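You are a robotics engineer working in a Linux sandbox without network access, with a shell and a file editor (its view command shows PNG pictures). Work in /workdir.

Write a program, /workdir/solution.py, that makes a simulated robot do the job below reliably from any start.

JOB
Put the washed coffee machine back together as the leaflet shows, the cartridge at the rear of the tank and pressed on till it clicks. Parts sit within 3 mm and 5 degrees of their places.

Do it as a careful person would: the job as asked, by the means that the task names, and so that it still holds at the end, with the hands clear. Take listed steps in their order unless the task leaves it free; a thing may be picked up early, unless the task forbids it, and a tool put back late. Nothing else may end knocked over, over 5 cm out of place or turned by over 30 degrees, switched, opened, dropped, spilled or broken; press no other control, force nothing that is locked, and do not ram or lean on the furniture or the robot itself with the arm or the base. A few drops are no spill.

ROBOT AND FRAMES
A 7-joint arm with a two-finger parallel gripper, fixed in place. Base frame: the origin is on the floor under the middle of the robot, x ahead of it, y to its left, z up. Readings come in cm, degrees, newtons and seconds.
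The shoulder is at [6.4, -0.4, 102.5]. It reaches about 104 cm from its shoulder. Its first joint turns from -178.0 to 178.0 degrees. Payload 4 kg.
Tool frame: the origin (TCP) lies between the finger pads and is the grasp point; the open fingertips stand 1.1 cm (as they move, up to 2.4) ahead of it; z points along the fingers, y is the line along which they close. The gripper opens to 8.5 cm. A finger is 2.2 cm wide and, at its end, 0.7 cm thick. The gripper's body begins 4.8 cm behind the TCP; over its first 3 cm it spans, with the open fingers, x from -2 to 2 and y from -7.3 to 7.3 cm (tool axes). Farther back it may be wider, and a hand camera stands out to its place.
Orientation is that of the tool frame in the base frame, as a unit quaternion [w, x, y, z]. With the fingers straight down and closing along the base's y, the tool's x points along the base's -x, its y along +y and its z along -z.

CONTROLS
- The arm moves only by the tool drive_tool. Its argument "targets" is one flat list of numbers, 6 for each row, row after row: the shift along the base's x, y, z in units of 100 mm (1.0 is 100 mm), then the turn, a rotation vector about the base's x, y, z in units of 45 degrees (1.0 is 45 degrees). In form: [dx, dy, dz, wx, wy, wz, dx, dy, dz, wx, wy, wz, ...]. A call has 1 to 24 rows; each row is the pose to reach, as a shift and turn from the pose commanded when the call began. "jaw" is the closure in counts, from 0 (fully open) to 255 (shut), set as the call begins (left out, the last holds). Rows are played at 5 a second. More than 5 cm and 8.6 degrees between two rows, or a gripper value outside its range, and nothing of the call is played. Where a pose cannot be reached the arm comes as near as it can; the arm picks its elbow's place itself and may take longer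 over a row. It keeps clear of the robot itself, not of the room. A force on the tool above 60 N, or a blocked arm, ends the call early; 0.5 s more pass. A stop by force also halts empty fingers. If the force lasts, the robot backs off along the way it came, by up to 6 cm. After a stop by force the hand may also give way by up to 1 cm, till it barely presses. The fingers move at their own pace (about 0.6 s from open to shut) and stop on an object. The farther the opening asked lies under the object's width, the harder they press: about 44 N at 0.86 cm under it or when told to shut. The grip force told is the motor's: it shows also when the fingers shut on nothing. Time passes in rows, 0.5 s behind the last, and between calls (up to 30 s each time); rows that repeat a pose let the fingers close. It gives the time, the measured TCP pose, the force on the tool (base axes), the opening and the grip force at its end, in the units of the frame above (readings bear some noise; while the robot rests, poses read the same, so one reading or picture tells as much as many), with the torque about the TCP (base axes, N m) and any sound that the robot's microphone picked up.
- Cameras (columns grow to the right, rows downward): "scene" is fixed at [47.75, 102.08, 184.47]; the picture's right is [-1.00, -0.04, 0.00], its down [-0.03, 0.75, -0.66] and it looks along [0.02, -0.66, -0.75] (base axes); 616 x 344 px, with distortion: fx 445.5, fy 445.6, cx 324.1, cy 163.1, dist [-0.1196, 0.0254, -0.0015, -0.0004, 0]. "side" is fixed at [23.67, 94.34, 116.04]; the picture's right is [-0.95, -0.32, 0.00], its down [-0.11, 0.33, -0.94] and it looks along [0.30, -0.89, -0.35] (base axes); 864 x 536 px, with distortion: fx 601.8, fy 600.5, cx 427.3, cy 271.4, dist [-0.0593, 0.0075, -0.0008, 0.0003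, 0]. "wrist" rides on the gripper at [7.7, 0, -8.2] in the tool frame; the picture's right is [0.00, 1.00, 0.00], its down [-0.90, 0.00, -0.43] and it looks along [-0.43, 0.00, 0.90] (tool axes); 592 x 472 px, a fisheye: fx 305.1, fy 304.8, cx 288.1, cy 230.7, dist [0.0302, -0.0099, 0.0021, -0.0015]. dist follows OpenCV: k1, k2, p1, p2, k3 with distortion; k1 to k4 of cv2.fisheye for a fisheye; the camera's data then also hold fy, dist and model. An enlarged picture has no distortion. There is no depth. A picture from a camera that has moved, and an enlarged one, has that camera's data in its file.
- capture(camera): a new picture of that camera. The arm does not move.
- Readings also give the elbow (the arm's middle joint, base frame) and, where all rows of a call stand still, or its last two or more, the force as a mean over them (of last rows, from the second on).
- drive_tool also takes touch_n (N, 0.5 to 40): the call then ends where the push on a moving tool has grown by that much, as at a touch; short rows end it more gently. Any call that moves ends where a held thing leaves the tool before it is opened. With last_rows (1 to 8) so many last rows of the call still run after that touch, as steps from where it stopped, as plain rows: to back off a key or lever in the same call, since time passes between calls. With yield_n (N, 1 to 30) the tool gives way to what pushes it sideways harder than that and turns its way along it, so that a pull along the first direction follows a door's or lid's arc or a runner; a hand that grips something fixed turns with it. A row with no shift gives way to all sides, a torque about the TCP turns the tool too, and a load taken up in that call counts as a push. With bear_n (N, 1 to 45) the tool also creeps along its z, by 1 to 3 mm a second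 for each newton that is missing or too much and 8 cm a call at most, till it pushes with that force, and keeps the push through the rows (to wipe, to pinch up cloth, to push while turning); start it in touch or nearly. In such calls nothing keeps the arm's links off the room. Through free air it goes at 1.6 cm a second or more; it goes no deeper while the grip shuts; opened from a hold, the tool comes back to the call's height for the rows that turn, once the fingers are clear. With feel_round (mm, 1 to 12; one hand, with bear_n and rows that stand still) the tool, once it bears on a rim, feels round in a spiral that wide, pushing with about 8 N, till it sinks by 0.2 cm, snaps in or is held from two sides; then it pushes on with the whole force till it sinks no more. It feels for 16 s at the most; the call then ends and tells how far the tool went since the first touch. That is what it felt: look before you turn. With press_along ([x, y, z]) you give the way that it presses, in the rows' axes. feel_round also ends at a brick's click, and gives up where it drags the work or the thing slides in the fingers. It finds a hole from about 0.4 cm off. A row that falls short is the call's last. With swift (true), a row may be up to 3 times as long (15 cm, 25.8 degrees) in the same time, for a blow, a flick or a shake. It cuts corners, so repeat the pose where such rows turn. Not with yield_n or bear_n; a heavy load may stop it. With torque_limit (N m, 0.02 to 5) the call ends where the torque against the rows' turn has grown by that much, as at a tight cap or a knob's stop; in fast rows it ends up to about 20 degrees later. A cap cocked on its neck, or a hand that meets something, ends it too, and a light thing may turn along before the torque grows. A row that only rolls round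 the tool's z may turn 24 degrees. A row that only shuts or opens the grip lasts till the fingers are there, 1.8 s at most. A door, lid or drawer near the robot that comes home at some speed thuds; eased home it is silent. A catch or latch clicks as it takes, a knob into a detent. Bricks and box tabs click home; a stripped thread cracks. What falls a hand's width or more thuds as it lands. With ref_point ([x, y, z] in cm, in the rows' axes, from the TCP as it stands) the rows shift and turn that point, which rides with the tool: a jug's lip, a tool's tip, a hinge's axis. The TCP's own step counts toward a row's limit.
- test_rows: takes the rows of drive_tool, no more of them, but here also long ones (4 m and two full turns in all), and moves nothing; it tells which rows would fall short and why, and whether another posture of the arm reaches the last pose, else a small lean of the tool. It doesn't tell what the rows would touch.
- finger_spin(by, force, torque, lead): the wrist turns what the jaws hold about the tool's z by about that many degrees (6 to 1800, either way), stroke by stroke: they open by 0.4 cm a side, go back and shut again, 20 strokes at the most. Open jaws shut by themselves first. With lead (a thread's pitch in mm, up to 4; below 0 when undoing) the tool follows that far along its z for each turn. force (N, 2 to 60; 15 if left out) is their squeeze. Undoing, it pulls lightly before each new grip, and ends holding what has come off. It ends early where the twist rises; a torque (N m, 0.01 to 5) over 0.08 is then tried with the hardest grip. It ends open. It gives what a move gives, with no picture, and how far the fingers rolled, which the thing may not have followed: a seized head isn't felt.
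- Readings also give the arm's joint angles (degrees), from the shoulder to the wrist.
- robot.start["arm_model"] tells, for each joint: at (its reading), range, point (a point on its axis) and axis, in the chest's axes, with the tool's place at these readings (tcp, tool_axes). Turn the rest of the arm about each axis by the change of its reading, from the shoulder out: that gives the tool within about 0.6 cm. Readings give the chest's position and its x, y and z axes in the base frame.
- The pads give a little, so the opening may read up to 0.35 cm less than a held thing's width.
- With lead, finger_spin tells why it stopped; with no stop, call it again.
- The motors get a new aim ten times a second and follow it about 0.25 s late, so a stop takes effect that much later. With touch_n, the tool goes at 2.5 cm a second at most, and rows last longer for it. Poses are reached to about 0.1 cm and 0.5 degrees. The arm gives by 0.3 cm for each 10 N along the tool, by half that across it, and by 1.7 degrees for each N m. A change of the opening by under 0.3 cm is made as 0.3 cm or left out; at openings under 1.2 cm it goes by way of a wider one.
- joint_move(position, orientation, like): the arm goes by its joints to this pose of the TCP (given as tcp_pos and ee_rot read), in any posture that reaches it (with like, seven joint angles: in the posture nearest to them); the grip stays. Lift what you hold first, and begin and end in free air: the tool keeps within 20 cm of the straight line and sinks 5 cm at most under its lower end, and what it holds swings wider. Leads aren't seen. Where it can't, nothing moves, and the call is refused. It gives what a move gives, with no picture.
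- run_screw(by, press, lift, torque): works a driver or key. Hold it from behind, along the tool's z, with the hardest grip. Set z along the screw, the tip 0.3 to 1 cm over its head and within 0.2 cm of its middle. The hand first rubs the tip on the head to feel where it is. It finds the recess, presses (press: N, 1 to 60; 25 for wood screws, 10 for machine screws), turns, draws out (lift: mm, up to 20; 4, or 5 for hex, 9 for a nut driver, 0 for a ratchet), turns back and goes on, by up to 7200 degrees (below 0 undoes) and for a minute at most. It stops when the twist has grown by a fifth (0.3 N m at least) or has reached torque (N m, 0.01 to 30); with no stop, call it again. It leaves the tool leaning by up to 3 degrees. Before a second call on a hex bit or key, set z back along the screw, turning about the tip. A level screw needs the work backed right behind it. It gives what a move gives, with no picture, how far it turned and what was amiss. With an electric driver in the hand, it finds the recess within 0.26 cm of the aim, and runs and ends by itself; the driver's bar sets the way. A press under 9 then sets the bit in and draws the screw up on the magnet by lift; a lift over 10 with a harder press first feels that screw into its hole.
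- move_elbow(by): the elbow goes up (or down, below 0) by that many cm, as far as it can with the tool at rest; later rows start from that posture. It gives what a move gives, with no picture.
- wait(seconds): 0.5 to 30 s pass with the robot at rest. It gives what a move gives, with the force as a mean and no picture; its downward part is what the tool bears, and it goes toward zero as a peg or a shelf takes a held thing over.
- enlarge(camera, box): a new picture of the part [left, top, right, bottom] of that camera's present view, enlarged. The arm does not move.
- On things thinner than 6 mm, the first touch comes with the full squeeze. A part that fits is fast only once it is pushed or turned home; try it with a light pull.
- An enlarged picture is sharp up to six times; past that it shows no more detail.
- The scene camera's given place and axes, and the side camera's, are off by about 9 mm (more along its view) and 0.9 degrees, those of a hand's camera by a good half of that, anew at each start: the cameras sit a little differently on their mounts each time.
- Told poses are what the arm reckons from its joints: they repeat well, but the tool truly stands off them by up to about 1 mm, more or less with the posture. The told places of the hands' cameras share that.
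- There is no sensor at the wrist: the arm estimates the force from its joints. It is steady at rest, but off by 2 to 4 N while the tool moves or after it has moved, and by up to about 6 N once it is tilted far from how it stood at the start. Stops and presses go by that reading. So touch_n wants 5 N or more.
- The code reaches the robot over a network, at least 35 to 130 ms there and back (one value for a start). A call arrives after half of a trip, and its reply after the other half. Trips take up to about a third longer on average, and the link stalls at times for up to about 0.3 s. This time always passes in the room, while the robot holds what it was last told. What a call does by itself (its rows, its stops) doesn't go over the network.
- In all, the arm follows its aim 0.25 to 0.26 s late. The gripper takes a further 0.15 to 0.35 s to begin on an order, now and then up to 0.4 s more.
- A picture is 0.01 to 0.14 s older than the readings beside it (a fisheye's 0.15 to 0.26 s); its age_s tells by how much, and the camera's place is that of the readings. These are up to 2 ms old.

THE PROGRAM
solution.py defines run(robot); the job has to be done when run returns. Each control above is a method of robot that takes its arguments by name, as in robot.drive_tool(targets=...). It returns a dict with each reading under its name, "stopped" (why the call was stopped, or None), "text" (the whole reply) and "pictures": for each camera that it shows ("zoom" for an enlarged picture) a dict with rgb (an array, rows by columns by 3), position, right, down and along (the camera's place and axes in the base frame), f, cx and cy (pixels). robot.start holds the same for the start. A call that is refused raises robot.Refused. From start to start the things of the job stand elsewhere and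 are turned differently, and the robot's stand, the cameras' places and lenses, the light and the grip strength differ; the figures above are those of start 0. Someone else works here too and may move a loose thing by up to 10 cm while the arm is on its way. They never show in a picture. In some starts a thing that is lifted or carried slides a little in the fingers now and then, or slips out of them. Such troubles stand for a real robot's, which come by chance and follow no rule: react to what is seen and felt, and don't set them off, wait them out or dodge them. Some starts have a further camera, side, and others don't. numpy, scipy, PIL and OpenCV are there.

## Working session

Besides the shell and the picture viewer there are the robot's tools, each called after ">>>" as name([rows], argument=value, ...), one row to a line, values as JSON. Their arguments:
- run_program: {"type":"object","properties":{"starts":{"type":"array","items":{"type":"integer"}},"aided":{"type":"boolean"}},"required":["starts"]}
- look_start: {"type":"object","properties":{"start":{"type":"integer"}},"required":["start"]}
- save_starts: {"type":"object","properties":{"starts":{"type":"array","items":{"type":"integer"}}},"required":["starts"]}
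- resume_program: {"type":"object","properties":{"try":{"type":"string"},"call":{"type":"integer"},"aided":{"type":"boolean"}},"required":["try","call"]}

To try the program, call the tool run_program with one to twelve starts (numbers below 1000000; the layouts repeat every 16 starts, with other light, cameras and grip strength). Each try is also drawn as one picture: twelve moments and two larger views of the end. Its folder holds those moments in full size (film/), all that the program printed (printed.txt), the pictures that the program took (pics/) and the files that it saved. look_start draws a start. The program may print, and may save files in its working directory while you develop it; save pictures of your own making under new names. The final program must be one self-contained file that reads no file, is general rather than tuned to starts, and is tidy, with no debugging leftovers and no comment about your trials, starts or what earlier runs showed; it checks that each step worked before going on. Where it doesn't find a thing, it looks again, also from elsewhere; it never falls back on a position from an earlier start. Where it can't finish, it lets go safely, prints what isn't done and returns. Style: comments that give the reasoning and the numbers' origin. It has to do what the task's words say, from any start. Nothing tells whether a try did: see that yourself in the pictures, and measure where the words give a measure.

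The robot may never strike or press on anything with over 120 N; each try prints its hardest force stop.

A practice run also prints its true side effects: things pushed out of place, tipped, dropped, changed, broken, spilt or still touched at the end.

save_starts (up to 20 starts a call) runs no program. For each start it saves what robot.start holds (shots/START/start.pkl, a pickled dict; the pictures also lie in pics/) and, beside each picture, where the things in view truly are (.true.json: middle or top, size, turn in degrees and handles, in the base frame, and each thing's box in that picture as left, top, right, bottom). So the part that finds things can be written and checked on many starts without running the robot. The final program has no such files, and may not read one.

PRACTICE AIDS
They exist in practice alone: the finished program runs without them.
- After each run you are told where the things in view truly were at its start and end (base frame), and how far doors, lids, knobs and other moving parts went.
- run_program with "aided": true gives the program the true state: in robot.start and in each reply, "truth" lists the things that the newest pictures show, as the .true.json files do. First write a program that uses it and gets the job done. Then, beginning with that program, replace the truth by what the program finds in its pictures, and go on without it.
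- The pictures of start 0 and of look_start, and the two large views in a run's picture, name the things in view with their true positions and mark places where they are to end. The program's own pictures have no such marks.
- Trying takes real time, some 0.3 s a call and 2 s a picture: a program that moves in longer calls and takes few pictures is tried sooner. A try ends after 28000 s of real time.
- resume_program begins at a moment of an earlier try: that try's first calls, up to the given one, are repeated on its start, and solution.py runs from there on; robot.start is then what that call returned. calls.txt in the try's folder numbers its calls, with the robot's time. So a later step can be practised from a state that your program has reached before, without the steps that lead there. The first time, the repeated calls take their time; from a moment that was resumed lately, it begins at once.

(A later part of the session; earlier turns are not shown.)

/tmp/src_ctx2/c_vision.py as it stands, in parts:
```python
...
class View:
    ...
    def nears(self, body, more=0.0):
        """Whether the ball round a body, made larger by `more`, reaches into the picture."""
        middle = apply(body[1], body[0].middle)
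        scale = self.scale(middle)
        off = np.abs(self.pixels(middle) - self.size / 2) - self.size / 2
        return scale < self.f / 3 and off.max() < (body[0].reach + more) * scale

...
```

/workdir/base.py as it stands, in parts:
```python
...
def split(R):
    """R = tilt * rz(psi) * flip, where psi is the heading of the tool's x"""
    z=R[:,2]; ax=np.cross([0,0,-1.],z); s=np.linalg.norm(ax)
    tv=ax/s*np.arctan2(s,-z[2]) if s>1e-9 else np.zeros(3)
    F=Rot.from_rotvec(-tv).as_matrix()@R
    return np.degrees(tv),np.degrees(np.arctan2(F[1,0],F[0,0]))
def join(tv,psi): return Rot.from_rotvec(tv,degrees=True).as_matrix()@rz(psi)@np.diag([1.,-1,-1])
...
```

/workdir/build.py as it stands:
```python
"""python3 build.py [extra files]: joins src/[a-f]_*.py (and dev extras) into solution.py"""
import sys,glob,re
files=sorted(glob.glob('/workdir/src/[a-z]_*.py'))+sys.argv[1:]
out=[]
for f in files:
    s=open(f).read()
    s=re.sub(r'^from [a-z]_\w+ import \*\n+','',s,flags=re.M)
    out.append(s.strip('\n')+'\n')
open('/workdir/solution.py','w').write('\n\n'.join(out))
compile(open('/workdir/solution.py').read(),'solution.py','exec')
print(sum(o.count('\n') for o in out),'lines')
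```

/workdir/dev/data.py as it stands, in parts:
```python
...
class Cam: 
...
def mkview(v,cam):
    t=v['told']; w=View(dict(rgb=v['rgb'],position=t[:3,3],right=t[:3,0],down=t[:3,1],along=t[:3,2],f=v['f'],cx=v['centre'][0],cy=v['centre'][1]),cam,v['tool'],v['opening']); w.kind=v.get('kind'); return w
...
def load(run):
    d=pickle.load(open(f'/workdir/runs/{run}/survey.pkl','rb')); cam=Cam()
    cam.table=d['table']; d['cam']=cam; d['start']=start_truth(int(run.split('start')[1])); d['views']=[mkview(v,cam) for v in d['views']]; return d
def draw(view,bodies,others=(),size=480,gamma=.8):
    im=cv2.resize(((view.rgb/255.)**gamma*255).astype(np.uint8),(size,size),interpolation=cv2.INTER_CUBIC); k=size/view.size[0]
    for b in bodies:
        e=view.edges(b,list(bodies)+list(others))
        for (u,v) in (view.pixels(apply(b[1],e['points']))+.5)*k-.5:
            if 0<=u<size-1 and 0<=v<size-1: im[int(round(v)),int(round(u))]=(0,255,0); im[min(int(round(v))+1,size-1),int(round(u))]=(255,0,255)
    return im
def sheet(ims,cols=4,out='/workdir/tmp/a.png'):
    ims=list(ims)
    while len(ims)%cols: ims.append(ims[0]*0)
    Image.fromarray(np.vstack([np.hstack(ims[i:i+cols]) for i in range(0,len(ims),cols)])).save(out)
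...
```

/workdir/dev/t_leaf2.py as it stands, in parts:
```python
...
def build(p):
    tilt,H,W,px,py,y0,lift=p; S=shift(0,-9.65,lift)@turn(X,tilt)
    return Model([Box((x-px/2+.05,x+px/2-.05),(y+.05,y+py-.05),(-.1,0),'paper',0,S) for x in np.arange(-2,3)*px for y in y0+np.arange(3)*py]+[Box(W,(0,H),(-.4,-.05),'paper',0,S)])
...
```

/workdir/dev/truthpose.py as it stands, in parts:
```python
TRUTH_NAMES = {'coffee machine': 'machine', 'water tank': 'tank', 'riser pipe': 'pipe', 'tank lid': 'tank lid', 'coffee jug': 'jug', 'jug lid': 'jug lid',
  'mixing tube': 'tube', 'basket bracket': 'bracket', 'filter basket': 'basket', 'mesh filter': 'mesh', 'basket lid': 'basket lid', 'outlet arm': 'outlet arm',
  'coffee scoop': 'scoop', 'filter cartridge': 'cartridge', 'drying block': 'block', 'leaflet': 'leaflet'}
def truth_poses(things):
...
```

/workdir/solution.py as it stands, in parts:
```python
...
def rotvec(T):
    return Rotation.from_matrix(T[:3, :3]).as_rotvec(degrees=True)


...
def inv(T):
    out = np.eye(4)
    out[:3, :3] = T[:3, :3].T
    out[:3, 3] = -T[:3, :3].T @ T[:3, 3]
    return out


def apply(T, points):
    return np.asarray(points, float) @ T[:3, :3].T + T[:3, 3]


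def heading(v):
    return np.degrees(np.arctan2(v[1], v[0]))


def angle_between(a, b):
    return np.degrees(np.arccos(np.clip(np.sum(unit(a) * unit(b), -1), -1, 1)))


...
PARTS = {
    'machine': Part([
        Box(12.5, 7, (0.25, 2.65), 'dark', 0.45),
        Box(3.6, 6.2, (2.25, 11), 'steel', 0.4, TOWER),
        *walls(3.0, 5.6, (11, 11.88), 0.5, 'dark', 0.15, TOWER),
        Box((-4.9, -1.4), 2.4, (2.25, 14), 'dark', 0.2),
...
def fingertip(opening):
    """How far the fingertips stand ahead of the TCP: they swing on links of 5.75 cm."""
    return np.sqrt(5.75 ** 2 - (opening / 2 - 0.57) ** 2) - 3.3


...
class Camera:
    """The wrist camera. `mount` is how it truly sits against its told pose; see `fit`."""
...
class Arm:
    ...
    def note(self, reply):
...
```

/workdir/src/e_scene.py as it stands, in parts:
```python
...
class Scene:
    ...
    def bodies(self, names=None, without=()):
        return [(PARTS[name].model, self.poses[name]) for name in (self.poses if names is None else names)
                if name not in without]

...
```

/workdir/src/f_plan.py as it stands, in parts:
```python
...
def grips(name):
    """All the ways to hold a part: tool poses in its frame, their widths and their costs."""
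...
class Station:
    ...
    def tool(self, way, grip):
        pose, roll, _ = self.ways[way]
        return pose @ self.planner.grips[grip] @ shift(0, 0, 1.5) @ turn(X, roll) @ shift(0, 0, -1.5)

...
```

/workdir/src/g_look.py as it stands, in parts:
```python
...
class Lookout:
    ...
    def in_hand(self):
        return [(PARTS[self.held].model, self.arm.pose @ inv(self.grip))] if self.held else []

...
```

```bash
cd /workdir && cat src/g_look.py
```

```text
from f_plan import *


# ----------------------------------------------------------------------------------------
# Looking about.
# ----------------------------------------------------------------------------------------
# A thing that is there has 0.6 to 0.9 of its edges borne out and half its surface or more in
# its colour; a wrong guess stays under one of these.
SURE, SEEN, COLOURED = 0.58, 0.45, 0.4
# A push that has grown by this much (N) on the way down means that something is in the way.
BUMP = 12.0


def upright(model, pose):
    """A level frame under a body's middle, to turn it about."""
    return shift(*apply(pose, model.middle)[:2], apply(pose, model.points)[:, 2].min())


def offset(model, a, b, turns=1):
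    """How far apart two poses of a model are: its middle (cm) and its turn (degrees)."""
    angle = np.linalg.norm(rotvec(a @ inv(b))) if turns else angle_between(a[:3, 2], b[:3, 2])
    return np.linalg.norm(apply(a, model.middle) - apply(b, model.middle)), angle


class Lookout:
    """Carries the hand about, and keeps the scene true to what the wrist camera shows."""

    def __init__(self, robot):
        self.arm = Arm(robot)
        pictures = robot.start['pictures']
        self.scene = Scene(find_table([pictures['scene'], pictures['wrist']], self.arm.pose[:3, 3]))
        self.camera = Camera(robot, self.arm.pose, self.scene.table)
        # The part in the hand, the tool's pose in its frame, and the width it is held by.
        self.held, self.grip, self.width = None, None, None
        # Things that have to be looked for, each with the point where it was last.
        self.lost = {}

    # ------------------------------------------------------------------ getting about
    def balls(self, opening=None):
        balls = hand_balls(round(opening or self.arm.opening, 1))
        if self.held:
            points = apply(inv(self.grip), PARTS[self.held].model.surface(200)[0])
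            balls = np.concatenate([balls, np.column_stack([points, np.full(len(points), 0.1)])])
        return balls

    def in_hand(self):
        return [(PARTS[self.held].model, self.arm.pose @ inv(self.grip))] if self.held else []

    def feel_held(self):
        """Notices by the fingers' opening that the part has slipped out."""
        if self.held and self.arm.opening < max(self.width - 0.6, 0.08):
            (model, pose), name = self.in_hand()[0], self.held
            self.held, self.lost[name] = None, apply(pose, model.middle)
            raise Trouble(f'the {name} has slipped out of the fingers')

    def travel(self, goal, opening=None, watch=()):
        """Goes up, over and, by feel, down to a pose. Before it goes down it sets the fingers and
        checks that the things in `watch` are still in their places."""
        arm = self.arm
        for retries in (2, 1, 0):
            over, down = route(arm, self.scene, goal, self.balls(), self.balls(opening))
            there = arm.play(over)
            self.feel_held()
            if arm.stopped or not (there or retries):
                raise Trouble(f'the arm was stopped on its way: {arm.stopped or "out of reach"}')
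            if arm.elbow_off() > 8 or not there:
                arm.raise_elbow()
            if there:
                break
        if opening:
            arm.open_to(opening)
        if watch:
            self.confirm(watch)
        if not arm.play(down + [goal], touch_n=BUMP):
            self.feel_held()
            arm.glide(shift(0, 0, 2) @ arm.pose)
            self.doubt_all()
            raise Trouble('the hand met something on its way down')

    def doubt_all(self):
        """Marks the things near the hand as lost."""
        for name, pose in self.scene.poses.items():
            if name not in self.scene.bases and np.linalg.norm((pose - self.arm.pose)[:2, 3]) < 25:
                self.lost[name] = pose[:3, 3]

    def view(self, middle, radius):
        return self.camera.view(self.arm.pose, self.arm.opening, middle, radius)

    def look_from(self, target, distance, radius, cost):
        """A view of a target from the best place at that distance; `cost` rates poses and lines of sight."""
        opening = None if self.held else FULL_OPENING
        for distance in distance + np.arange(0, 25, 6):
            poses, strain, sights = viewpoints(self.arm, self.scene, self.camera, target, distance, self.balls(opening))
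            around = placed(poses, self.balls(opening))
            low = np.max(self.scene.safe_height(around) - around @ [0, 0, 1, -1], -1, initial=0)
            if len(poses):
                best = np.argmin(strain + cost(poses, sights) + low)
                self.travel(poses[best], opening if self.arm.opening < 8 else None)
                return self.view(target, radius)
        raise Trouble('there is no place to look from')

    def look_down(self, target, distance, radius):
        return self.look_from(target, distance, radius, lambda poses, sights: angle_between(sights, -Z) / 20)

    def look_round(self, target, distance, radius, count):
        """Views from sides, and with turns of the hand, that differ as much as they can."""
        views = []

        def sameness(poses, sights):
            cost = angle_between(sights, -Z) / 40
            if views:
                sides = np.min([angle_between(sights, target - view.pose[:3, 3]) for view in views], 0)
                turns = np.min([angle_between(poses[:, :3, 1], view.tool[:3, 1]) for view in views], 0)
                cost = cost - 2.5 * (np.minimum(sides / 40, 1) + np.minimum(turns / 70, 1))
            return cost

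        for _ in range(count):
            views.append(self.look_from(target, distance, radius, sameness))
        return views

    def sweep(self, depth=-9):
        """Five views along the table, that far behind its middle line, and one towards its back."""
        table = self.scene.table
        start = np.sign(apply(inv(table), self.arm.pose[:3, 3])[0] or 1)
        shots = [((start * x, depth, 0), 54, 28, -Z) for x in (44, 22, 0, -22, -44)] + [((5, 15, 8), 62, 45, (0, 0.6, -0.8))]
        return [self.look_from(apply(table, target), distance, radius, lambda poses, sights: (
            angle_between(sights, table[:3, :3] @ way) / 12 + angle_between(poses[:, :3, 1], table[:3, 0]) / 40))
            for target, distance, radius, way in shots]

    # ------------------------------------------------------------------ finding things
    def guess(self, name, pose=None, loose=1.0):
        """A thing, with what is in it, as it may have moved on the table or in its hole."""
        scene, model = self.scene, PARTS[name].model
        bodies = scene.bodies(scene.group(name)) if pose is None else [(model, pose)]
        pose, base = bodies[0][1], scene.bases.get(name)
        if base == 'block':
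            return Guess(bodies, [0.5, 0.5, 0.05, 4, 4, 20], shift(apply(pose, 1.4 * Z)))
        # The scoop may lie with its bowl on the block's foot, 0.4 cm up.
        tilt = [0.25, 3, 3] if name == 'scoop' else [0.02, 0.2, 0.2]
        return Guess(bodies, [loose, loose, *tilt, 8 * loose], upright(model, pose))

    def others(self, name):
        return self.scene.bodies(without=[*self.scene.group(name), *self.lost]) + self.in_hand()

    def find(self, name, views, around, radius, rests):
        """Searches the views for a thing on the table, and enters it in the scene if it is there."""
        scene, part, others = self.scene, PARTS[name], self.others(name)
        model, tried, best = part.model, [], None
        for pose in search(views, part, rests, around, radius, scene.table):
            points = apply(pose, model.surface(60)[0])
            if any(np.less(offset(model, pose, other, part.turns), (1.2, 15)).all() for other in tried) or any(
                    np.mean(body.distance(apply(inv(place), points)) < 0) > 0.2 for body, place in others):
                continue
            guess = self.guess(name, pose)
            fit(views, [guess], others, max(0.9, model.reach / 18))
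            tried += [pose, guess.pose]
            if (guess.support > (best.support if best else SURE)
                    and colour_support(views, guess.bodies[0], others) > COLOURED):
                best = guess
            if len(tried) >= (8 if best else 24):
                break
        if best:
            if name in scene.poses and part.turns == 2 and (inv(best.pose) @ scene.poses[name])[0, 0] < 0:
                best.move(best.pose @ turn(Z, 180) @ inv(best.pose))
            scene.poses.setdefault(name, best.pose)
            scene.move(name, best.pose @ inv(scene.poses[name]))
            self.lost.pop(name, None)
        return best is not None

    def find_in_block(self, name, views):
        """Checks the block's hole for the pipe or the tube; the pipe tells which end is which."""
        scene, found = self.scene, []
        for way in (np.eye(4), turn(Z, 180)):
            block = scene.poses['block'] @ way
            guess = Guess([(PARTS[name].model, block @ BLOCK_HOLES[name])], [0.2, 0.2, 0.1, 2, 2, 0], block @ BLOCK_HOLES[name])
            fit(views, [guess], self.others(name), 0.4)
            found.append((guess.support, guess.pose, block))
        support, pose, block = max(found, key=lambda entry: entry[0])
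        if support > SEEN:
            scene.poses[name], scene.bases[name] = pose, 'block'
            if name == 'pipe':
                scene.poses['block'] = block
            self.lost.pop(name, None)
        return support > SEEN

    def tell_ends(self, name):
        """Looks at the mark of a part whose ends are much alike, and turns its pose round if need be:
        the tank's white spigot is lighter than its floor, the outlet's nozzle redder than its socket."""
        model, pose = self.scene.bodies([name])[0]
        channel, clear = {'white': (0, 0.15), 'red': (1, 0.1)}[PARTS[name].mark]
        points, face = model.surface(4000)
        marked = np.flatnonzero(model.colours[face] == PARTS[name].mark)
        points, face = points[marked], face[marked]
        flip = shift(model.middle) @ turn(Z, 180) @ shift(-model.middle)
        middle, distance, eyes = apply(pose, model.middle), 28, []

        def visible(eye, pose):
            local = apply(inv(pose), eye)
            seen = (model.normals[face] @ unit(local - points.mean(0)) > 0.2) & ~model.hides(local, points)
            for body, place in self.others(name):
                seen &= ~body.hides(apply(inv(place), eye), apply(inv(place) @ pose, points))
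            return seen

        def hidden(poses, sights):
            ways, index = np.unique(np.round(sights, 2), axis=0, return_inverse=True)
            counts = np.array([min(visible(middle - distance * way, pose @ end).sum() for end in (np.eye(4), flip))
                               for way in ways])
            again = sum(angle_between(sights, middle - eye) < 15 for eye in eyes)
            return 6 * (1 - counts / max(counts.max(), 1))[index] + 3 * again

        for _ in range(3):
            view = self.look_from(middle, distance, model.reach + 2, hidden)
            eyes.append(view.pose[:3, 3])
            self.refit(name, [view])
            tones_seen = []
            for end in (self.scene.poses[name], self.scene.poses[name] @ flip):
                spots = apply(end, points[visible(eyes[-1], end)])
                spots = spots[view.shows(spots)]
                tones_seen.append(sample(view.tone, view.pixels(spots)[None])[0, :, channel].mean() if len(spots) else np.nan)
            if abs(tones_seen[0] - tones_seen[1]) > clear:
                self.scene.poses[name] = self.scene.poses[name] @ (flip if tones_seen[0] < tones_seen[1] else np.eye(4))
                return
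        raise Trouble(f"the ends of the {name} can't be told apart")

    def refit(self, name, views, spread=0.6):
        """Corrects a thing's pose by these views; tells how far it was off (cm)."""
        guess, before = self.guess(name), self.scene.poses[name]
        fit(views, [guess], self.others(name), spread)
        if guess.support < SEEN:
            self.lost[self.scene.bases.get(name, name)] = before[:3, 3]
            raise Trouble(f'the {name} is not where it was')
        self.scene.move(name, guess.motion)
        far, angle = offset(PARTS[name].model, before, guess.pose, PARTS[name].turns)
        return far + np.radians(angle) * PARTS[name].model.reach

    def confirm(self, names):
        """Checks, from where the hand is, those of these things that it has well in view."""
        for name in dict.fromkeys(self.scene.bases.get(name, name) for name in names):
            model, pose = self.scene.bodies([name])[0]
            middle = apply(pose, model.middle)
            local = apply(inv(self.arm.pose @ self.camera.on_tool), middle)
            if angle_between(local, Z) < 40 and self.refit(name, [self.view(middle, model.reach + 3)], 0.8) > 1.2:
                raise Trouble(f'the {name} has been moved')

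    def survey(self):
        """Finds all the things, and with them how the camera sits on its mount."""
        arm, scene = self.arm, self.scene
        if arm.elbow_off() > 5:
            # The joints may swing the hand 20 cm aside, so this is done high over the table's front.
            free = arm.within_reach(shift(apply(scene.table, (0, -28, 42))) @ turn(Z, heading(scene.table[:3, 1])) @ FINGERS_DOWN)
            arm.glide(shift(0, 0, max(free[2, 3] - arm.pose[2, 3], 0)) @ arm.pose, ROW_CM)
            arm.unwind(free)
        views = self.sweep()
        for name in ('leaflet', 'machine'):
            if not self.find(name, views, scene.table[:3, 3], 70, PARTS[name].rests[:1]):
                self.lost[name] = scene.table[:3, 3]
        self.find_lost()
        close = self.calibrate()
        for name in ['block'] + ORDER:
            found = name in ('pipe', 'tube') and 'block' in scene.poses and self.find_in_block(name, views)
            if not (found or self.find(name, views, scene.table[:3, 3], 70, PARTS[name].rests[:1])):
                self.lost[name] = scene.table[:3, 3]
        # All the things together, seen from near and far, give the mount more exactly still.
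        names = [name for name in scene.poses if name not in scene.bases]
        guesses = [self.guess(name, loose=0.5) for name in names]
        fit(views + close, guesses, [], 0.25, calibrate=True)
        for name, guess in zip(names, guesses):
            scene.move(name, guess.motion)
        scene.table[2, 3] = scene.poses['machine'][2, 3]
        edges = Guess([(TABLE_TOP, scene.table)], [2, 2, 0, 0, 0, 2], scene.table)
        fit(views, [edges], scene.bodies(), 2.0)
        if edges.support > SEEN:
            scene.table[:] = edges.pose

    def calibrate(self):
        """Fits the camera's mount to five views of the machine, and returns these."""
        scene = self.scene
        for _ in range(3):
            views = self.look_round(apply(scene.poses['machine'], 8 * Z), 36, 17, 5)
            guess = Guess(scene.bodies(['machine']), [1, 1, 0, 0, 0, 3], scene.poses['machine'])
            fit(views, [guess], [], 0.8, calibrate=True)
            # Had it been moved in between, no one pose would suit nearly all of its edges.
            if guess.support > 0.7:
                scene.table[2, 3] = guess.pose[2, 3]
                scene.poses['machine'] = guess.pose
                return views
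            self.camera.mount = np.eye(4)
            self.lost['machine'] = guess.pose[:3, 3]
            self.find_lost()
        raise Trouble("the machine's pictures don't agree with each other")

    def find_lost(self):
        """Looks for each lost thing round its last place, from two sides, then all over the table."""
        scene = self.scene
        while self.lost:
            name, around = next(iter(self.lost.items()))
            around, rests = np.r_[around[:2], scene.height], PARTS[name].rests
            views = [self.look_down(around, 38 + PARTS[name].model.reach, 16 + PARTS[name].model.reach)]
            if self.find(name, views, around, 14, rests):
                continue
            views = self.look_round(around, 44, 24, 2)
            if self.find(name, views, around, 20, rests):
                continue
            if not any(self.find(name, self.sweep(depth), scene.table[:3, 3], 70, rests) for depth in (-14, 6)):
                del self.lost[name]
                scene.remove(name)
                if name != 'leaflet':
                    raise Missing(f'the {name} is nowhere to be seen')
```

```bash
cd /workdir && cat src/h_job.py dev/truthpose.py dev/x_survey.py dev/t_plan.py dev/data.py
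```

```text
from g_look import *


# ----------------------------------------------------------------------------------------
# The job.
# ----------------------------------------------------------------------------------------
# The force reading is off by up to 4 N in motion, so a touch counts from this much (N) on.
TOUCH = 7.0
# Steps of a quarter centimetre (cm a row): the arm runs on by one and a quarter after a touch, 10 N.
CREEP = 0.25
# A part waits this far (cm) over the rim of its seat while the camera lines it up.
HOVER = 1.2


class Job(Lookout):
    def __init__(self, robot):
        super().__init__(robot)
        self.ends_told = set()

    # ------------------------------------------------------------------ seats
    def seat(self, name):
        """Where a part is to go: its place in the machine, moved as its carrier stands off its own."""
        poses, part = self.scene.poses, PARTS[name]
        pose = poses['machine'] @ part.seat
        if part.carrier not in self.scene.bases or self.scene.bases[part.carrier] != 'machine':
            return pose
        carrier = PARTS[part.carrier]
        entry = apply(part.seat, part.depth * Z)
        origin = apply(poses[part.carrier] @ inv(carrier.seat), entry) if carrier.turns else apply(
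            poses[part.carrier], (0, 0, entry[2] - carrier.seat[2, 3]))
        towards = poses[part.carrier if carrier.turns else 'machine'][:3, 0]
        if name == 'outlet arm':
            towards = apply(poses['basket lid'], 3.7 * Z) - origin
        return shift(*origin[:2], pose[2, 3]) @ turn(Z, heading(towards))

    def station_pose(self, name, station):
        if station.base == 'block':
            old = station.planner.block
            return self.scene.poses['block'] @ inv(old) @ station.pose
        return self.seat(name) if station.base else station.pose

    def seated_guess(self, name, loose=1.0):
        """A part in the machine, as far as it may stand off its place there."""
        model, pose = self.scene.bodies([name])[0]
        if name == 'pipe':
            return Guess([(model, pose)], loose * np.array([0.1, 0.1, 0.1, 1.5, 1.5, 0]), shift(apply(pose, Z)))
        return Guess([(model, pose)], loose * np.array([0.2, 0.2, 0.1, 0.5, 0.5, 2]), upright(model, pose))

    # ------------------------------------------------------------------ the part in the hand
    def refit_held(self, view):
        """Corrects how the part sits in the hand. The pads centre it between them; it can only
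        slide along them and swing about the line along which they close."""
        (model, pose), pads = self.in_hand()[0], self.arm.pose @ shift(0, 0, fingertip(self.arm.opening) - 0.6)
        others, best = self.scene.bodies(), None
        for drop, swing in [(0, 0)] + [(drop, swing) for drop in (0, 0.6) for swing in (0, -8, 8, -18, 18)][1:]:
            start = shift(0, 0, -drop) @ pads @ turn(Y, swing) @ inv(pads) @ pose
            guess = Guess([(model, start)], [0.25, 0.05, 0.25, 1, 4, 1.5], pads)
            fit([view], [guess], others, 0.35)
            if best is None or guess.support > best.support + 0.04:
                best = guess
            if best.support > 0.65 and not (drop or swing):
                break
        if best.support > 0.35:
            self.grip = inv(best.pose) @ self.arm.pose
        return best.support

    def look_at_held(self):
        model, pose = self.in_hand()[0]
        return self.refit_held(self.view(apply(pose, model.middle), model.reach + 1))

    # ------------------------------------------------------------------ taking and putting
    def take(self, name):
        arm, scene, model = self.arm, self.scene, PARTS[name].model
        station, pose, tool, width, grip = Planner(arm, scene, name).next_step(self.seat(name))
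        aim = inv(scene.poses[name]) @ tool
        self.travel(tool @ shift(0, 0, -station.approach), opened(width, station.gap), [name, 'machine'])
        # It is looked at twice more on the way in, as it may be moved at any time.
        for back in (2.5, 0):
            middle = apply(scene.poses[name], model.middle)
            if self.refit(name, [self.view(middle, model.reach + 1.5)], 0.5) > 1.0:
                raise Trouble(f'the {name} has been moved')
            goal = scene.poses[name] @ aim
            beside = goal @ shift(0, 0, (inv(goal) @ arm.pose)[2, 3])
            rows = [*paced(line(arm.pose, beside, 2), 0.4), *paced(line(beside, goal @ shift(0, 0, -back), 2), 0.45)]
            arm.play(rows + rows[-1:], touch_n=TOUCH)
            short = -(inv(goal) @ arm.pose)[2, 3] - back
            if short > 0.3:
                arm.glide(goal @ shift(0, 0, -station.approach))
                self.doubt_all()
                raise Trouble(f'the fingers met something {short:.1f} cm short of the {name}')
        arm.open_to(max(width - 1.2, 0))
        if not -0.45 < arm.opening - width < 0.35 or arm.opening < 0.08:
            felt = arm.opening
            self.let_go(width, station)
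            self.lost[scene.bases.get(name, name)] = middle
            raise Trouble(f'the fingers shut to {felt:.1f} cm on the {name}, not to {width:.1f}')
        scene.remove(name)
        self.held, self.grip, self.width = name, grip, arm.opening
        arm.glide(shift(0, 0, station.depth + HOVER) @ arm.pose, 1.0)
        self.feel_held()
        self.look_at_held()

    def let_go(self, width, station):
        """Opens the fingers and draws them back along their length."""
        self.arm.open_to(opened(width, station.gap) + 0.1)
        self.held = None
        self.arm.glide(self.arm.pose @ shift(0, 0, -station.approach), 1.0)

    def put(self, name):
        arm, scene = self.arm, self.scene
        station, pose, tool, width, _ = Planner(arm, scene, name, (self.grip, self.width)).next_step(self.seat(name))
        fall = (pose - station.pose)[2, 3]
        likeness, roll = inv(station.pose) @ shift(0, 0, -fall) @ pose, inv(pose @ self.grip) @ tool

        def tool_at(height):
            return shift(0, 0, height) @ self.station_pose(name, station) @ likeness @ self.grip @ roll

        hover = station.depth + HOVER
        self.travel(tool_at(hover), watch=[station.base or 'machine'])
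        for _ in range(3):
            self.line_up(name, station)
            miss = inv(tool_at(hover)) @ arm.pose
            far, angle = np.linalg.norm(miss[:3, 3]), np.linalg.norm(rotvec(miss))
            if far > 2 or angle > 12:
                raise Trouble(f'the {name} is {far:.1f} cm and {angle:.0f} degrees off its line')
            arm.glide(tool_at(hover), 0.5)
            if far < 0.3 and angle < 1.5:
                break
        clicks = arm.clicks
        left = self.lower(name, station, tool_at, fall)
        if name == 'cartridge' and station.base == 'machine':
            self.press(clicks)
        self.let_go(width, station)
        scene.poses[name] = self.station_pose(name, station) @ likeness
        if station.base:
            scene.bases[name] = station.base
        if station.base == 'machine':
            self.inspect(name)

    def line_up(self, name, station):
        """Measures the part in the hand and what it is to go into, in one picture."""
        scene, part = self.scene, PARTS[name]
        model, pose = self.in_hand()[0]
        entry = apply(self.station_pose(name, station), station.depth * Z)
        view = self.view((entry + apply(pose, model.middle)) / 2, max(model.reach + 2, 7))
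        self.refit_held(view)
        if station.base:
            self.refit(station.base, [view], 0.35)
        if station.base == 'machine':
            for guide in {part.carrier, {'tank lid': 'pipe', 'outlet arm': 'basket lid'}.get(name)} & set(scene.bases):
                guess = self.seated_guess(guide)
                fit([view], [guess], self.others(guide), 0.2)
                if guess.support > SEEN:
                    scene.poses[guide] = guess.pose

    def lower(self, name, station, tool_at, fall):
        """Lowers the part by feel. Where it stops on a rim it is tried again a little to the side."""
        arm, depth = self.arm, station.depth
        lead = np.zeros(3)
        if name == 'tank lid' and station.base == 'machine':
            # The pipe may lean by half a centimetre; the lid's hole fetches it and sets it upright.
            lead[:2] = (apply(self.scene.poses['pipe'], 11.7 * Z) - self.seat(name)[:3, 3])[:2]
        end = fall or -0.15
        for side in [np.zeros(3)] + [radius * radial(angle) for radius in (0.15, 0.3) for angle in (0, 180, 90, 270, 45, 225, 135, 315)]:
            heights = np.r_[np.arange((arm.pose - tool_at(0))[2, 3], end, -CREEP), end, end]
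            arm.play([shift(side + lead * np.clip((height - 1.0) / 0.8, 0, 1)) @ tool_at(height) for height in heights], touch_n=TOUCH)
            self.feel_held()
            left = (arm.pose - tool_at(0))[2, 3]
            if left < fall + (1.0 if name == 'cartridge' else 0.3) or not station.base:
                return left
            arm.glide(shift(0, 0, 0.6) @ arm.pose, 0.5)
        arm.glide(tool_at(depth + HOVER), 1.0)
        raise Trouble(f'the {name} stops {left:.1f} cm over its seat')

    def press(self, clicks):
        arm = self.arm
        start = arm.pose
        for force in (15, 25, 35, 45):
            if arm.clicks > clicks:
                break
            arm.play([arm.pose] * 8, bear_n=force, press_along=[0, 0, -1])
        arm.glide(shift(0, 0, 0.0) @ arm.pose)

    def inspect(self, name):
        model, pose = self.scene.bodies([name])[0]
        view = self.view(apply(pose, model.middle), model.reach + 2)
        guess = self.seated_guess(name, 2)
        fit([view], [guess], self.others(name), 0.3)
        if guess.support > SEEN:
            self.scene.poses[name] = guess.pose
        return guess.support

    def assemble(self, name):
        troubles = 0
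        while self.scene.bases.get(name) != 'machine':
            try:
                self.find_lost()
                if self.held:
                    self.put(name)
                    continue
                if PARTS[name].mark and name not in self.ends_told:
                    self.tell_ends(name)
                    self.ends_told.add(name)
                self.take(name)
            except Missing:
                raise
            except Trouble as trouble:
                print(f'{name}: {trouble}')
                troubles += 1
                if troubles > 5:
                    raise


def run(robot):
    job = Job(robot)
    job.survey()
    for name in ORDER:
        job.assemble(name)
TRUTH_NAMES = {'coffee machine': 'machine', 'water tank': 'tank', 'riser pipe': 'pipe', 'tank lid': 'tank lid', 'coffee jug': 'jug', 'jug lid': 'jug lid',
  'mixing tube': 'tube', 'basket bracket': 'bracket', 'filter basket': 'basket', 'mesh filter': 'mesh', 'basket lid': 'basket lid', 'outlet arm': 'outlet arm',
  'coffee scoop': 'scoop', 'filter cartridge': 'cartridge', 'drying block': 'block', 'leaflet': 'leaflet'}
def truth_poses(things):
    out = {}
    for t in things:
        n = TRUTH_NAMES.get(t['name'])
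        if n is None: continue
        R = turn(Z, t['yaw'])
        if n == 'cartridge': R = R @ turn(Y, t['tilt'])
        if n == 'scoop': R = R @ turn(X, t['tilt'])
        out[n] = shift(t['centre']) @ R @ shift(-PARTS[n].model.middle)
    if 'block' not in out and 'tube' in out: out['block'] = out['tube'] @ shift(0, 0, -.4)
    return out
import pickle
class Spy:
    def __init__(s, r): s.r = r; s.start = r.start; s.things = {t['name']: t for t in r.start.get('truth', [])}; s.Refused = r.Refused
    def __getattr__(s, k):
        f = getattr(s.r, k)
        def g(**kw):
            rep = f(**kw)
            for t in rep.get('truth', []) or []: s.things[t['name']] = t
            return rep
        return g
def run(robot):
    robot = Spy(robot)
    arm = Arm(robot); camera = Camera(robot, arm.pose)
    pics = robot.start['pictures']
    scene = Scene(find_table([pics['scene'], pics['wrist']], arm.pose[:3, 3]))
    balls = hand_balls(8.5); views = []
    xs = [-44, -22, 0, 22, 44]
    if apply(inv(scene.table), arm.pose[:3, 3])[0] > 0: xs = xs[::-1]
    def take(kind, goal, target, rad):
        try: ok = arm.play([*route(arm, scene, goal, balls), goal, goal])
        except Trouble as e: print(kind, e); return
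        if not ok: print(kind, 'short', np.round(goal[:3, 3], 1), np.round(arm.pose[:3, 3], 1), np.round(arm.posture(goal)[2:]), arm.stopped)
        v = camera.view(arm.pose, arm.opening, target, rad)
        views.append(dict(kind=kind, rgb=v.rgb, told=v.told, f=v.f, centre=v.centre, tool=v.tool, opening=arm.opening, q7=(arm.wrist_turn, arm.posture(arm.pose)[2:])))
    def shot(kind, local, dist, rad, w):
        target = apply(scene.table, local)
        poses, cost, sight = viewpoints(arm, scene, camera, target, dist, balls)
        cost = cost + angle_between(sight, scene.table[:3, :3] @ w) / 12 + angle_between(poses[:, :3, 1], scene.table[:3, 0]) / 40
        cost[poses[:, 2, 3] < scene.height + 32] += 100
        take(kind, poses[cost.argmin()], target, rad)
    for x in xs: shot('survey', (x, -9, 0), 54, 28, (0, 0, -1))
    shot('wide', (5, 15, 8), 62, 45, (0, .6, -.8))
    scene.poses = truth_poses(robot.things.values())
    if 'leaflet' not in scene.poses: scene.poses['leaflet'] = scene.table @ shift(22, 20, 0)
    target = apply(scene.poses['machine'], (0, 0, 8))
    poses, cost, sight = viewpoints(arm, scene, camera, target, 36, balls)
    new = np.full((2, len(poses)), 1.0); cost = cost + angle_between(sight, -Z) / 40
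    for k in range(5):
        i = np.argmin(cost - 2.5 * new.sum(0))
        take('calib', poses[i], target, 17)
        new = np.minimum(new, [angle_between(sight, sight[i]) / 40, angle_between(poses[:, :3, 1], poses[i, :3, 1]) / 70])
    names = sorted([n for n in scene.poses if n not in ('machine', 'leaflet')], key=lambda n: heading(scene.poses[n][:3, 3]))
    for n in names:
        m = PARTS[n].model; target = apply(scene.poses[n], m.middle)
        poses, cost, sight = viewpoints(arm, scene, camera, target, 17 + 1.2 * m.reach, balls)
        if not len(poses): print('no view', n); continue
        take(n, poses[np.argmin(cost + angle_between(sight, -Z) / 25)], target, m.reach + 2)
    pickle.dump(dict(views=views, table=scene.table, on_tool=camera.on_tool, truth=truth_poses(robot.things.values())), open('survey.pkl', 'wb'))
from data import *
from f_plan import *
class R: pass
def setup(s, move=None):
    r=R(); r.start=pickle.load(open(f'/workdir/shots/{s}/start.pkl','rb')); arm=Arm(r)
    pics=r.start['pictures']; scene=Scene(find_table([pics['scene'],pics['wrist']],arm.pose[:3,3]))
    scene.poses=start_truth(s); scene.bases={'pipe':'block','tube':'block'}
    scene.poses.setdefault('leaflet', scene.table@shift(22,20,0))
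    if move is not None: scene.poses['machine']=shift(*move[:2],0)@scene.poses['machine']@turn(Z,move[2])
    return arm,scene
def describe(pl):
    out=[]
    for st,g in pl.path:
        w=st.cost[:,g].argmin(); T=st.tool(w,g)
        out.append(f"{st.base or 't'}[{angle_between(T[:3,2],-Z):.0f}{'r%d'%st.ways[w][1] if st.ways[w][1] else ''}{'f%.1f'%st.ways[w][2] if st.ways[w][2] else ''} c{st.cost[w,g]:.1f}]")
    gs=[g for _,g in pl.path[::2]]
    return ' '.join(out)+' grips '+' '.join(f'z{apply(pl.grips[g],(0,0,2))[2]:.1f}a{heading(pl.grips[g][:3,1]):.0f}w{pl.widths[g]:.1f}/c{pl.costs[g]:.1f}' for g in gs)
if __name__=='__main__':
    t=time.time(); print({n:len(grips(n)[0]) for n in ORDER}, time.time()-t)
    for s in map(int,sys.argv[1:]):
        arm,scene=setup(s); print('=====',s,[n for n in PARTS if n not in scene.poses])
        for n in ORDER:
            if n not in scene.poses: continue
            t=time.time(); seat=scene.poses['machine']@PARTS[n].seat
            pl=Planner(arm,scene,n)
            try: pl.next_step(seat); print(f'  {n:11s} {pl.total:5.1f} {time.time()-t:4.1f}s',describe(pl))
            except Trouble as e: print('  FAIL',e,round(time.time()-t,1))
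            scene.remove(n); scene.poses[n]=seat; scene.bases[n]='machine'
import sys,pickle,time,glob,os; sys.path.insert(0,'/workdir/src')
from c_vision import *
from PIL import Image
np.set_printoptions(suppress=True,precision=2,linewidth=200)
class Cam: 
    def __init__(s): s.mount=np.eye(4)
def mkview(v,cam):
    t=v['told']; w=View(dict(rgb=v['rgb'],position=t[:3,3],right=t[:3,0],down=t[:3,1],along=t[:3,2],f=v['f'],cx=v['centre'][0],cy=v['centre'][1]),cam,v['tool'],v['opening']); w.kind=v.get('kind'); return w
exec(open('/workdir/dev/truthpose.py').read())
import json
def start_truth(s):
    th={}
    for f in glob.glob(f'/workdir/shots/{s%16}/pics/*.true.json'):
        for t in json.load(open(f))['things']: th[t['name']]=t
    return truth_poses(th.values())
def load(run):
    d=pickle.load(open(f'/workdir/runs/{run}/survey.pkl','rb')); cam=Cam()
    cam.table=d['table']; d['cam']=cam; d['start']=start_truth(int(run.split('start')[1])); d['views']=[mkview(v,cam) for v in d['views']]; return d
def draw(view,bodies,others=(),size=480,gamma=.8):
    im=cv2.resize(((view.rgb/255.)**gamma*255).astype(np.uint8),(size,size),interpolation=cv2.INTER_CUBIC); k=size/view.size[0]
    for b in bodies:
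        e=view.edges(b,list(bodies)+list(others))
        for (u,v) in (view.pixels(apply(b[1],e['points']))+.5)*k-.5:
            if 0<=u<size-1 and 0<=v<size-1: im[int(round(v)),int(round(u))]=(0,255,0); im[min(int(round(v))+1,size-1),int(round(u))]=(255,0,255)
    return im
def sheet(ims,cols=4,out='/workdir/tmp/a.png'):
    ims=list(ims)
    while len(ims)%cols: ims.append(ims[0]*0)
    Image.fromarray(np.vstack([np.hstack(ims[i:i+cols]) for i in range(0,len(ims),cols)])).save(out)
RUNS=sorted(r.split('/')[-2] for r in glob.glob('/workdir/runs/*/survey.pkl') if '009_' not in r)
def level(model,pose): return shift(*apply(pose,model.middle)[:2],pose[2,3])
```

```bash
cd /workdir && cat > dev/spy.py <<'EOF'
import pickle, time as _time, traceback
np.set_printoptions(suppress=True, precision=2, linewidth=200)
class Spy:
    def __init__(s, r):
        s.r = r; s.start = r.start; s.Refused = r.Refused; s.n = 0; s.t = r.start.get('time_s', 0)
        s.things = {t['name']: t for t in r.start.get('truth', []) or []}; s.fresh = set(); s.log = open('log.txt', 'w'); s.depth = 0
    def say(s, *a):
        print(f'[{s.n:4d} {s.t:6.1f}]', ' ' * s.depth + ' '.join(str(x) for x in a), file=s.log, flush=True)
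    def __getattr__(s, k):
        f = getattr(s.r, k)
        def g(**kw):
            try: rep = f(**kw)
            except Exception as e:
                s.n += 1; s.say('REFUSED', k, e); raise
            s.n += 1; s.t = rep.get('time_s', s.t)
            if rep.get('truth') and k in ('enlarge', 'capture'):
                s.fresh = {t['name'] for t in rep['truth']}
                for t in rep['truth']: s.things[t['name']] = t
            if k != 'enlarge':
                o = {a: b for a, b in kw.items() if a not in ('targets', 'position', 'orientation', 'like')}
                snd = [(a, b) for a, b in rep.items() if 'sound' in a or 'hear' in a]
                s.say('.', k[:5], len(kw.get('targets', [])) // 6, o or '', np.array(rep['tcp_pos']), 'F', np.array(rep.get('mean force', rep['contact_force'])), 'w', rep['gripper_width'],
                      'q', np.round(rep['joint angles']).astype(int), rep['stopped'] or '', snd or '')
                if 'click' in rep['text'] or 'thud' in rep['text'] or 'bear_n' in kw: s.say('TEXT', repr(rep['text']), list(rep))
            return rep
        return g
SPY = None; JOB = None; SHOTS = []
def errors(names):
    out = []
    tp = truth_poses([t for n, t in SPY.things.items() if n in SPY.fresh])
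    for n in names:
        pose = JOB.in_hand()[0][1] if n == JOB.held else JOB.scene.poses.get(n)
        if pose is None or n not in tp or n in ('leaflet', 'block'): continue
        m = PARTS[n].model; t = [t for t in SPY.things.values() if TRUTH_NAMES.get(t['name']) == n][0]
        d = apply(pose, m.middle) - t['centre']; k = PARTS[n].turns
        yaw = (heading(pose[:3, 0]) - t['yaw'] + 180 / k) % (360 / k) - 180 / k if k else 0
        out.append(f"{n}: d{d} yaw {yaw:.1f} tilt {angle_between(pose[:3, 2], Z):.1f}/{t.get('tilt', 0)}")
    return '; '.join(out)
def state():
    return dict(poses={k: v.copy() for k, v in JOB.scene.poses.items()}, bases=dict(JOB.scene.bases), table=JOB.scene.table.copy(), mount=JOB.camera.mount.copy(), held=JOB.held, grip=JOB.grip,
                width=JOB.width, lost=dict(JOB.lost), n=SPY.n, t=SPY.t, tool=JOB.arm.pose, angles=JOB.arm.angles, opening=JOB.arm.opening,
                extra={k: v for k, v in vars(JOB).items() if k not in ('arm', 'scene', 'camera', 'held', 'grip', 'width', 'lost')}, things=dict(SPY.things), fresh=set(SPY.fresh))
def traced(cls, name, after=None, keep=False):
    f = getattr(cls, name)
    def g(self, *a, **kw):
        SPY.say('>', name, *[x for x in a if isinstance(x, str)]); SPY.depth += 1; t = _time.process_time()
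        if keep: SHOTS.append(dict(kind='state', what=name, args=[x for x in a if isinstance(x, str)], **state()))
        try: r = f(self, *a, **kw)
        except Exception as e:
            SPY.depth -= 1; SPY.say('<!', name, repr(e)); raise
        SPY.depth -= 1
        if after: SPY.say('<', name, after(self, r, *a), f'({_time.process_time() - t:.1f}s)')
        return r
    setattr(cls, name, g)
def describe(pl):
    out = []
    for st, g in pl.path:
        w = st.cost[:, g].argmin(); T = st.tool(w, g)
        out.append(f"{st.base or 't'}[{angle_between(T[:3,2],-Z):.0f}{'r%d'%st.ways[w][1] if st.ways[w][1] else ''}{'f%.1f'%st.ways[w][2] if st.ways[w][2] else ''} c{st.cost[w,g]:.1f}]")
    gs = [g for _, g in pl.path[::2]]
    return ' '.join(out) + ' grips ' + ' '.join(f'{apply(pl.grips[g],(0,0,fingertip(pl.widths[g])))}a{heading(pl.grips[g][:3,1]):.0f}w{pl.widths[g]:.1f}/c{pl.costs[g]:.1f}' for g in gs)
_fit = fit
def fit(views, guesses, others, *a, **kw):
    before = [g.pose.copy() for g in guesses]
    _fit(views, guesses, others, *a, **kw)
    names = {id(p.model): n for n, p in PARTS.items()}
    for g, b in zip(guesses, before):
        m = g.bodies[0][0]
        SPY.say('fit', names.get(id(m)), f'sup {g.support:.2f} n {g.count} moved', apply(g.pose, m.middle) - apply(b, m.middle), rotvec(g.pose @ inv(b)))
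_view = Camera.view
def view(self, *a):
    v = _view(self, *a)
    if SHOTS and 'after' not in SHOTS[-1]: pass
    SHOTS.append(dict(state(), kind='view', jpg=cv2.imencode('.png', v.rgb)[1], told=v.told, f=v.f, centre=v.centre))
    SPY.say('view', SPY.n); return v
Camera.view = view
_init = Job.__init__
def init(self, robot):
    global JOB
    JOB = self; _init(self, robot)
Job.__init__ = init
traced(Planner, 'next_step', lambda s, r, *a: describe(s))
traced(Job, 'survey', lambda s, r: 'mount ' + str(s.camera.mount[:3, 3]) + str(rotvec(s.camera.mount)) + f' h {s.scene.height:.2f} lost {list(s.lost)}')
for _n in ('take', 'put'): traced(Job, _n, lambda s, r, n: errors([n, 'machine']), True)
for _n in ('refit', 'line_up', 'inspect', 'tell_ends', 'find', 'find_in_block'): traced(Job, _n, lambda s, r, n, *a: f'{r} ' + errors(dict.fromkeys([n, PARTS[n].carrier] if s.held == n else [n])))
traced(Job, 'refit_held', lambda s, r, *a: f'{r} ' + errors([s.held]))
for _n in ('lower', 'press'): traced(Job, _n, lambda s, r, *a: r)
for _n in ('travel', 'calibrate', 'let_go'): traced(Job, _n)
_run = run
def run(robot):
    global SPY
    SPY = Spy(robot)
    try:
        if 'RESUME' in globals():
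            first = pickle.loads(RESUME); SPY.start = first['start']; st = first['state']; SPY.n = st['n']; SPY.things = st['things']
            def survey(self):
                self.arm.note(SPY.drive_tool(targets=[0.0] * 6)); self.scene.poses, self.scene.bases = st['poses'], st['bases']; self.scene.table[:] = st['table']; self.camera.mount = st['mount']
                self.held, self.grip, self.width, self.lost = st['held'], st['grip'], st['width'], st['lost']; vars(self).update(st['extra'])
            Job.survey = survey
        _run(SPY)
    except Exception:
        SPY.say(traceback.format_exc()); print(traceback.format_exc()[-700:])
    finally:
        if JOB is not None and hasattr(JOB, 'lost'): SHOTS.append(dict(kind='state', what='end', args=[], **state()))
        pickle.dump(dict(shots=SHOTS, start={k: v for k, v in SPY.start.items()}), open('shots.pkl', 'wb'))
        print('calls', SPY.n, 'time', SPY.t, 'cpu', round(_time.process_time()))
EOF
cat > dev/show.py <<'EOF'
"""show.py RUN n1 n2 ... : views (by call number) with the scene as believed just after them"""
from data import *
import argparse
ap=argparse.ArgumentParser(); ap.add_argument('run'); ap.add_argument('n',nargs='+'); ap.add_argument('-c',type=int,default=3); ap.add_argument('-s',type=int,default=500); ap.add_argument('-b',action='store_true'); ap.add_argument('-p',action='store_true')
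def loadrun(run):
    run=glob.glob(f'/workdir/runs/{run}*')[0] if not os.path.isdir(f'/workdir/runs/{run}') else f'/workdir/runs/{run}'
    return pickle.load(open(run+'/shots.pkl','rb'))
def getview(d,n):
    i=[k for k,s in enumerate(d['shots']) if s['kind']=='view' and s['n']==n][0]; s=d['shots'][i]; nx=d['shots'][min(i+1,len(d['shots'])-1)]
    cam=Cam(); cam.table=nx['table']; cam.mount=nx['mount']
    return mkview(dict(s,rgb=cv2.imdecode(s['jpg'],1)),cam),s,nx
def bodies_of(st,tool):
    b=[(PARTS[k].model,p) for k,p in st['poses'].items()]
    if st['held']: b.append((PARTS[st['held']].model,tool@inv(st['grip'])))
    return b
if __name__=='__main__':
    a=ap.parse_args(); d=loadrun(a.run); ns=[]
    for x in a.n:
        if '-' in x: lo,hi=map(int,x.split('-')); ns+=[s['n'] for s in d['shots'] if s['kind']=='view' and lo<=s['n']<=hi]
        else: ns.append(int(x))
    ims=[]
    for n in ns:
        v,s,nx=getview(d,n); st=s if a.b or nx['held']!=s['held'] else nx
        b=[x for x in bodies_of(st,v.tool) if v.nears(x)]
        im=draw(v,[] if a.p else b,size=a.s); cv2.putText(im,str(n),(5,20),0,.6,(255,255,0),2); ims.append(im)
    sheet(ims,min(a.c,len(ims)))
EOF
cat > dev/resume.py <<'EOF'
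"""resume.py RUN CALL : builds solution.py that goes on from the saved state at that call"""
from show import *
d=loadrun(sys.argv[1]); n=int(sys.argv[2])
st=[s for s in d['shots'] if s['kind']=='state' and s['n']==n][0]
start=dict(d['start']); start['pictures']={k:dict(v,rgb=np.asarray(v['rgb'])) for k,v in start['pictures'].items() if k!='side'}
import zlib,base64
open('/workdir/tmp/res.py','w').write('import zlib, base64\nRESUME = zlib.decompress(base64.b64decode(%r))\n'%base64.b64encode(zlib.compress(pickle.dumps(dict(start=start,state=st)))))
os.system('cd /workdir && python3 build.py dev/truthpose.py dev/spy.py tmp/res.py')
EOF
cat > dv <<'EOF'
#!/bin/sh
cd /workdir && python3 build.py dev/truthpose.py dev/spy.py
EOF
chmod +x dv; ./dv; python3 - <<'EOF'
import pickle
s=pickle.load(open('/workdir/shots/0/start.pkl','rb'))
print({k:(type(v).__name__ if k in('pictures','arm_model','text') else v) for k,v in s.items()})
import json
print(json.load(open(sorted(__import__('glob').glob('/workdir/shots/0/pics/*.true.json'))[0]))['things'][:3])
EOF
python3 -m pyflakes solution.py 2>&1 | head
```

```text
1990 lines
{'stopped': None, 'text': 'str', 'time_s': 0.0, 'tcp_pos': [35.49, 29.17, 110.68], 'ee_rot': [0.0, 0.0, 1.0, 0.0], 'contact_force': [0.0, 0.0, 0.0], 'wrist_torque': [0.0, 0.0, 0.0], 'gripper_width': 8.51, 'grip_force': 0.0, 'joint angles': [44.6, 13.9, 0.1, 79.2, 0.0, 86.9, 135.6], 'elbow': [13.6, 6.7, 143.3], 'chest position': [-0.01, 0.0, 102.48], 'chest axes': [[1.0, 0.0, 0.0], [0.0, 1.0, 0.0], [0.0, 0.0, 1.0]], 'pictures': 'dict', 'arm_model': 'dict'}
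[{'name': 'coffee machine', 'centre': [64.1, 0.5, 82.5], 'size': [25.0, 14.0, 17.0], 'yaw': -98.0, 'tilt': 0, 'foot_top_z': [74.0, 91.0], 'box': [265, 110, 323, 172]}, {'name': 'water tank', 'centre': [76.9, 21.0, 79.0], 'size': [5.8, 11.0, 10.0], 'yaw': -115.0, 'tilt': 0, 'foot_top_z': [74.0, 84.0], 'box': [223, 156, 268, 202]}, {'name': 'riser pipe', 'centre': [48.5, 34.5, 80.2], 'size': [1.2, 1.2, 11.7], 'yaw': -90.0, 'tilt': 0, 'foot_top_z': [74.4, 86.1], 'box': [336, 206, 342, 227]}]
python3.13: No module named pyflakes
```

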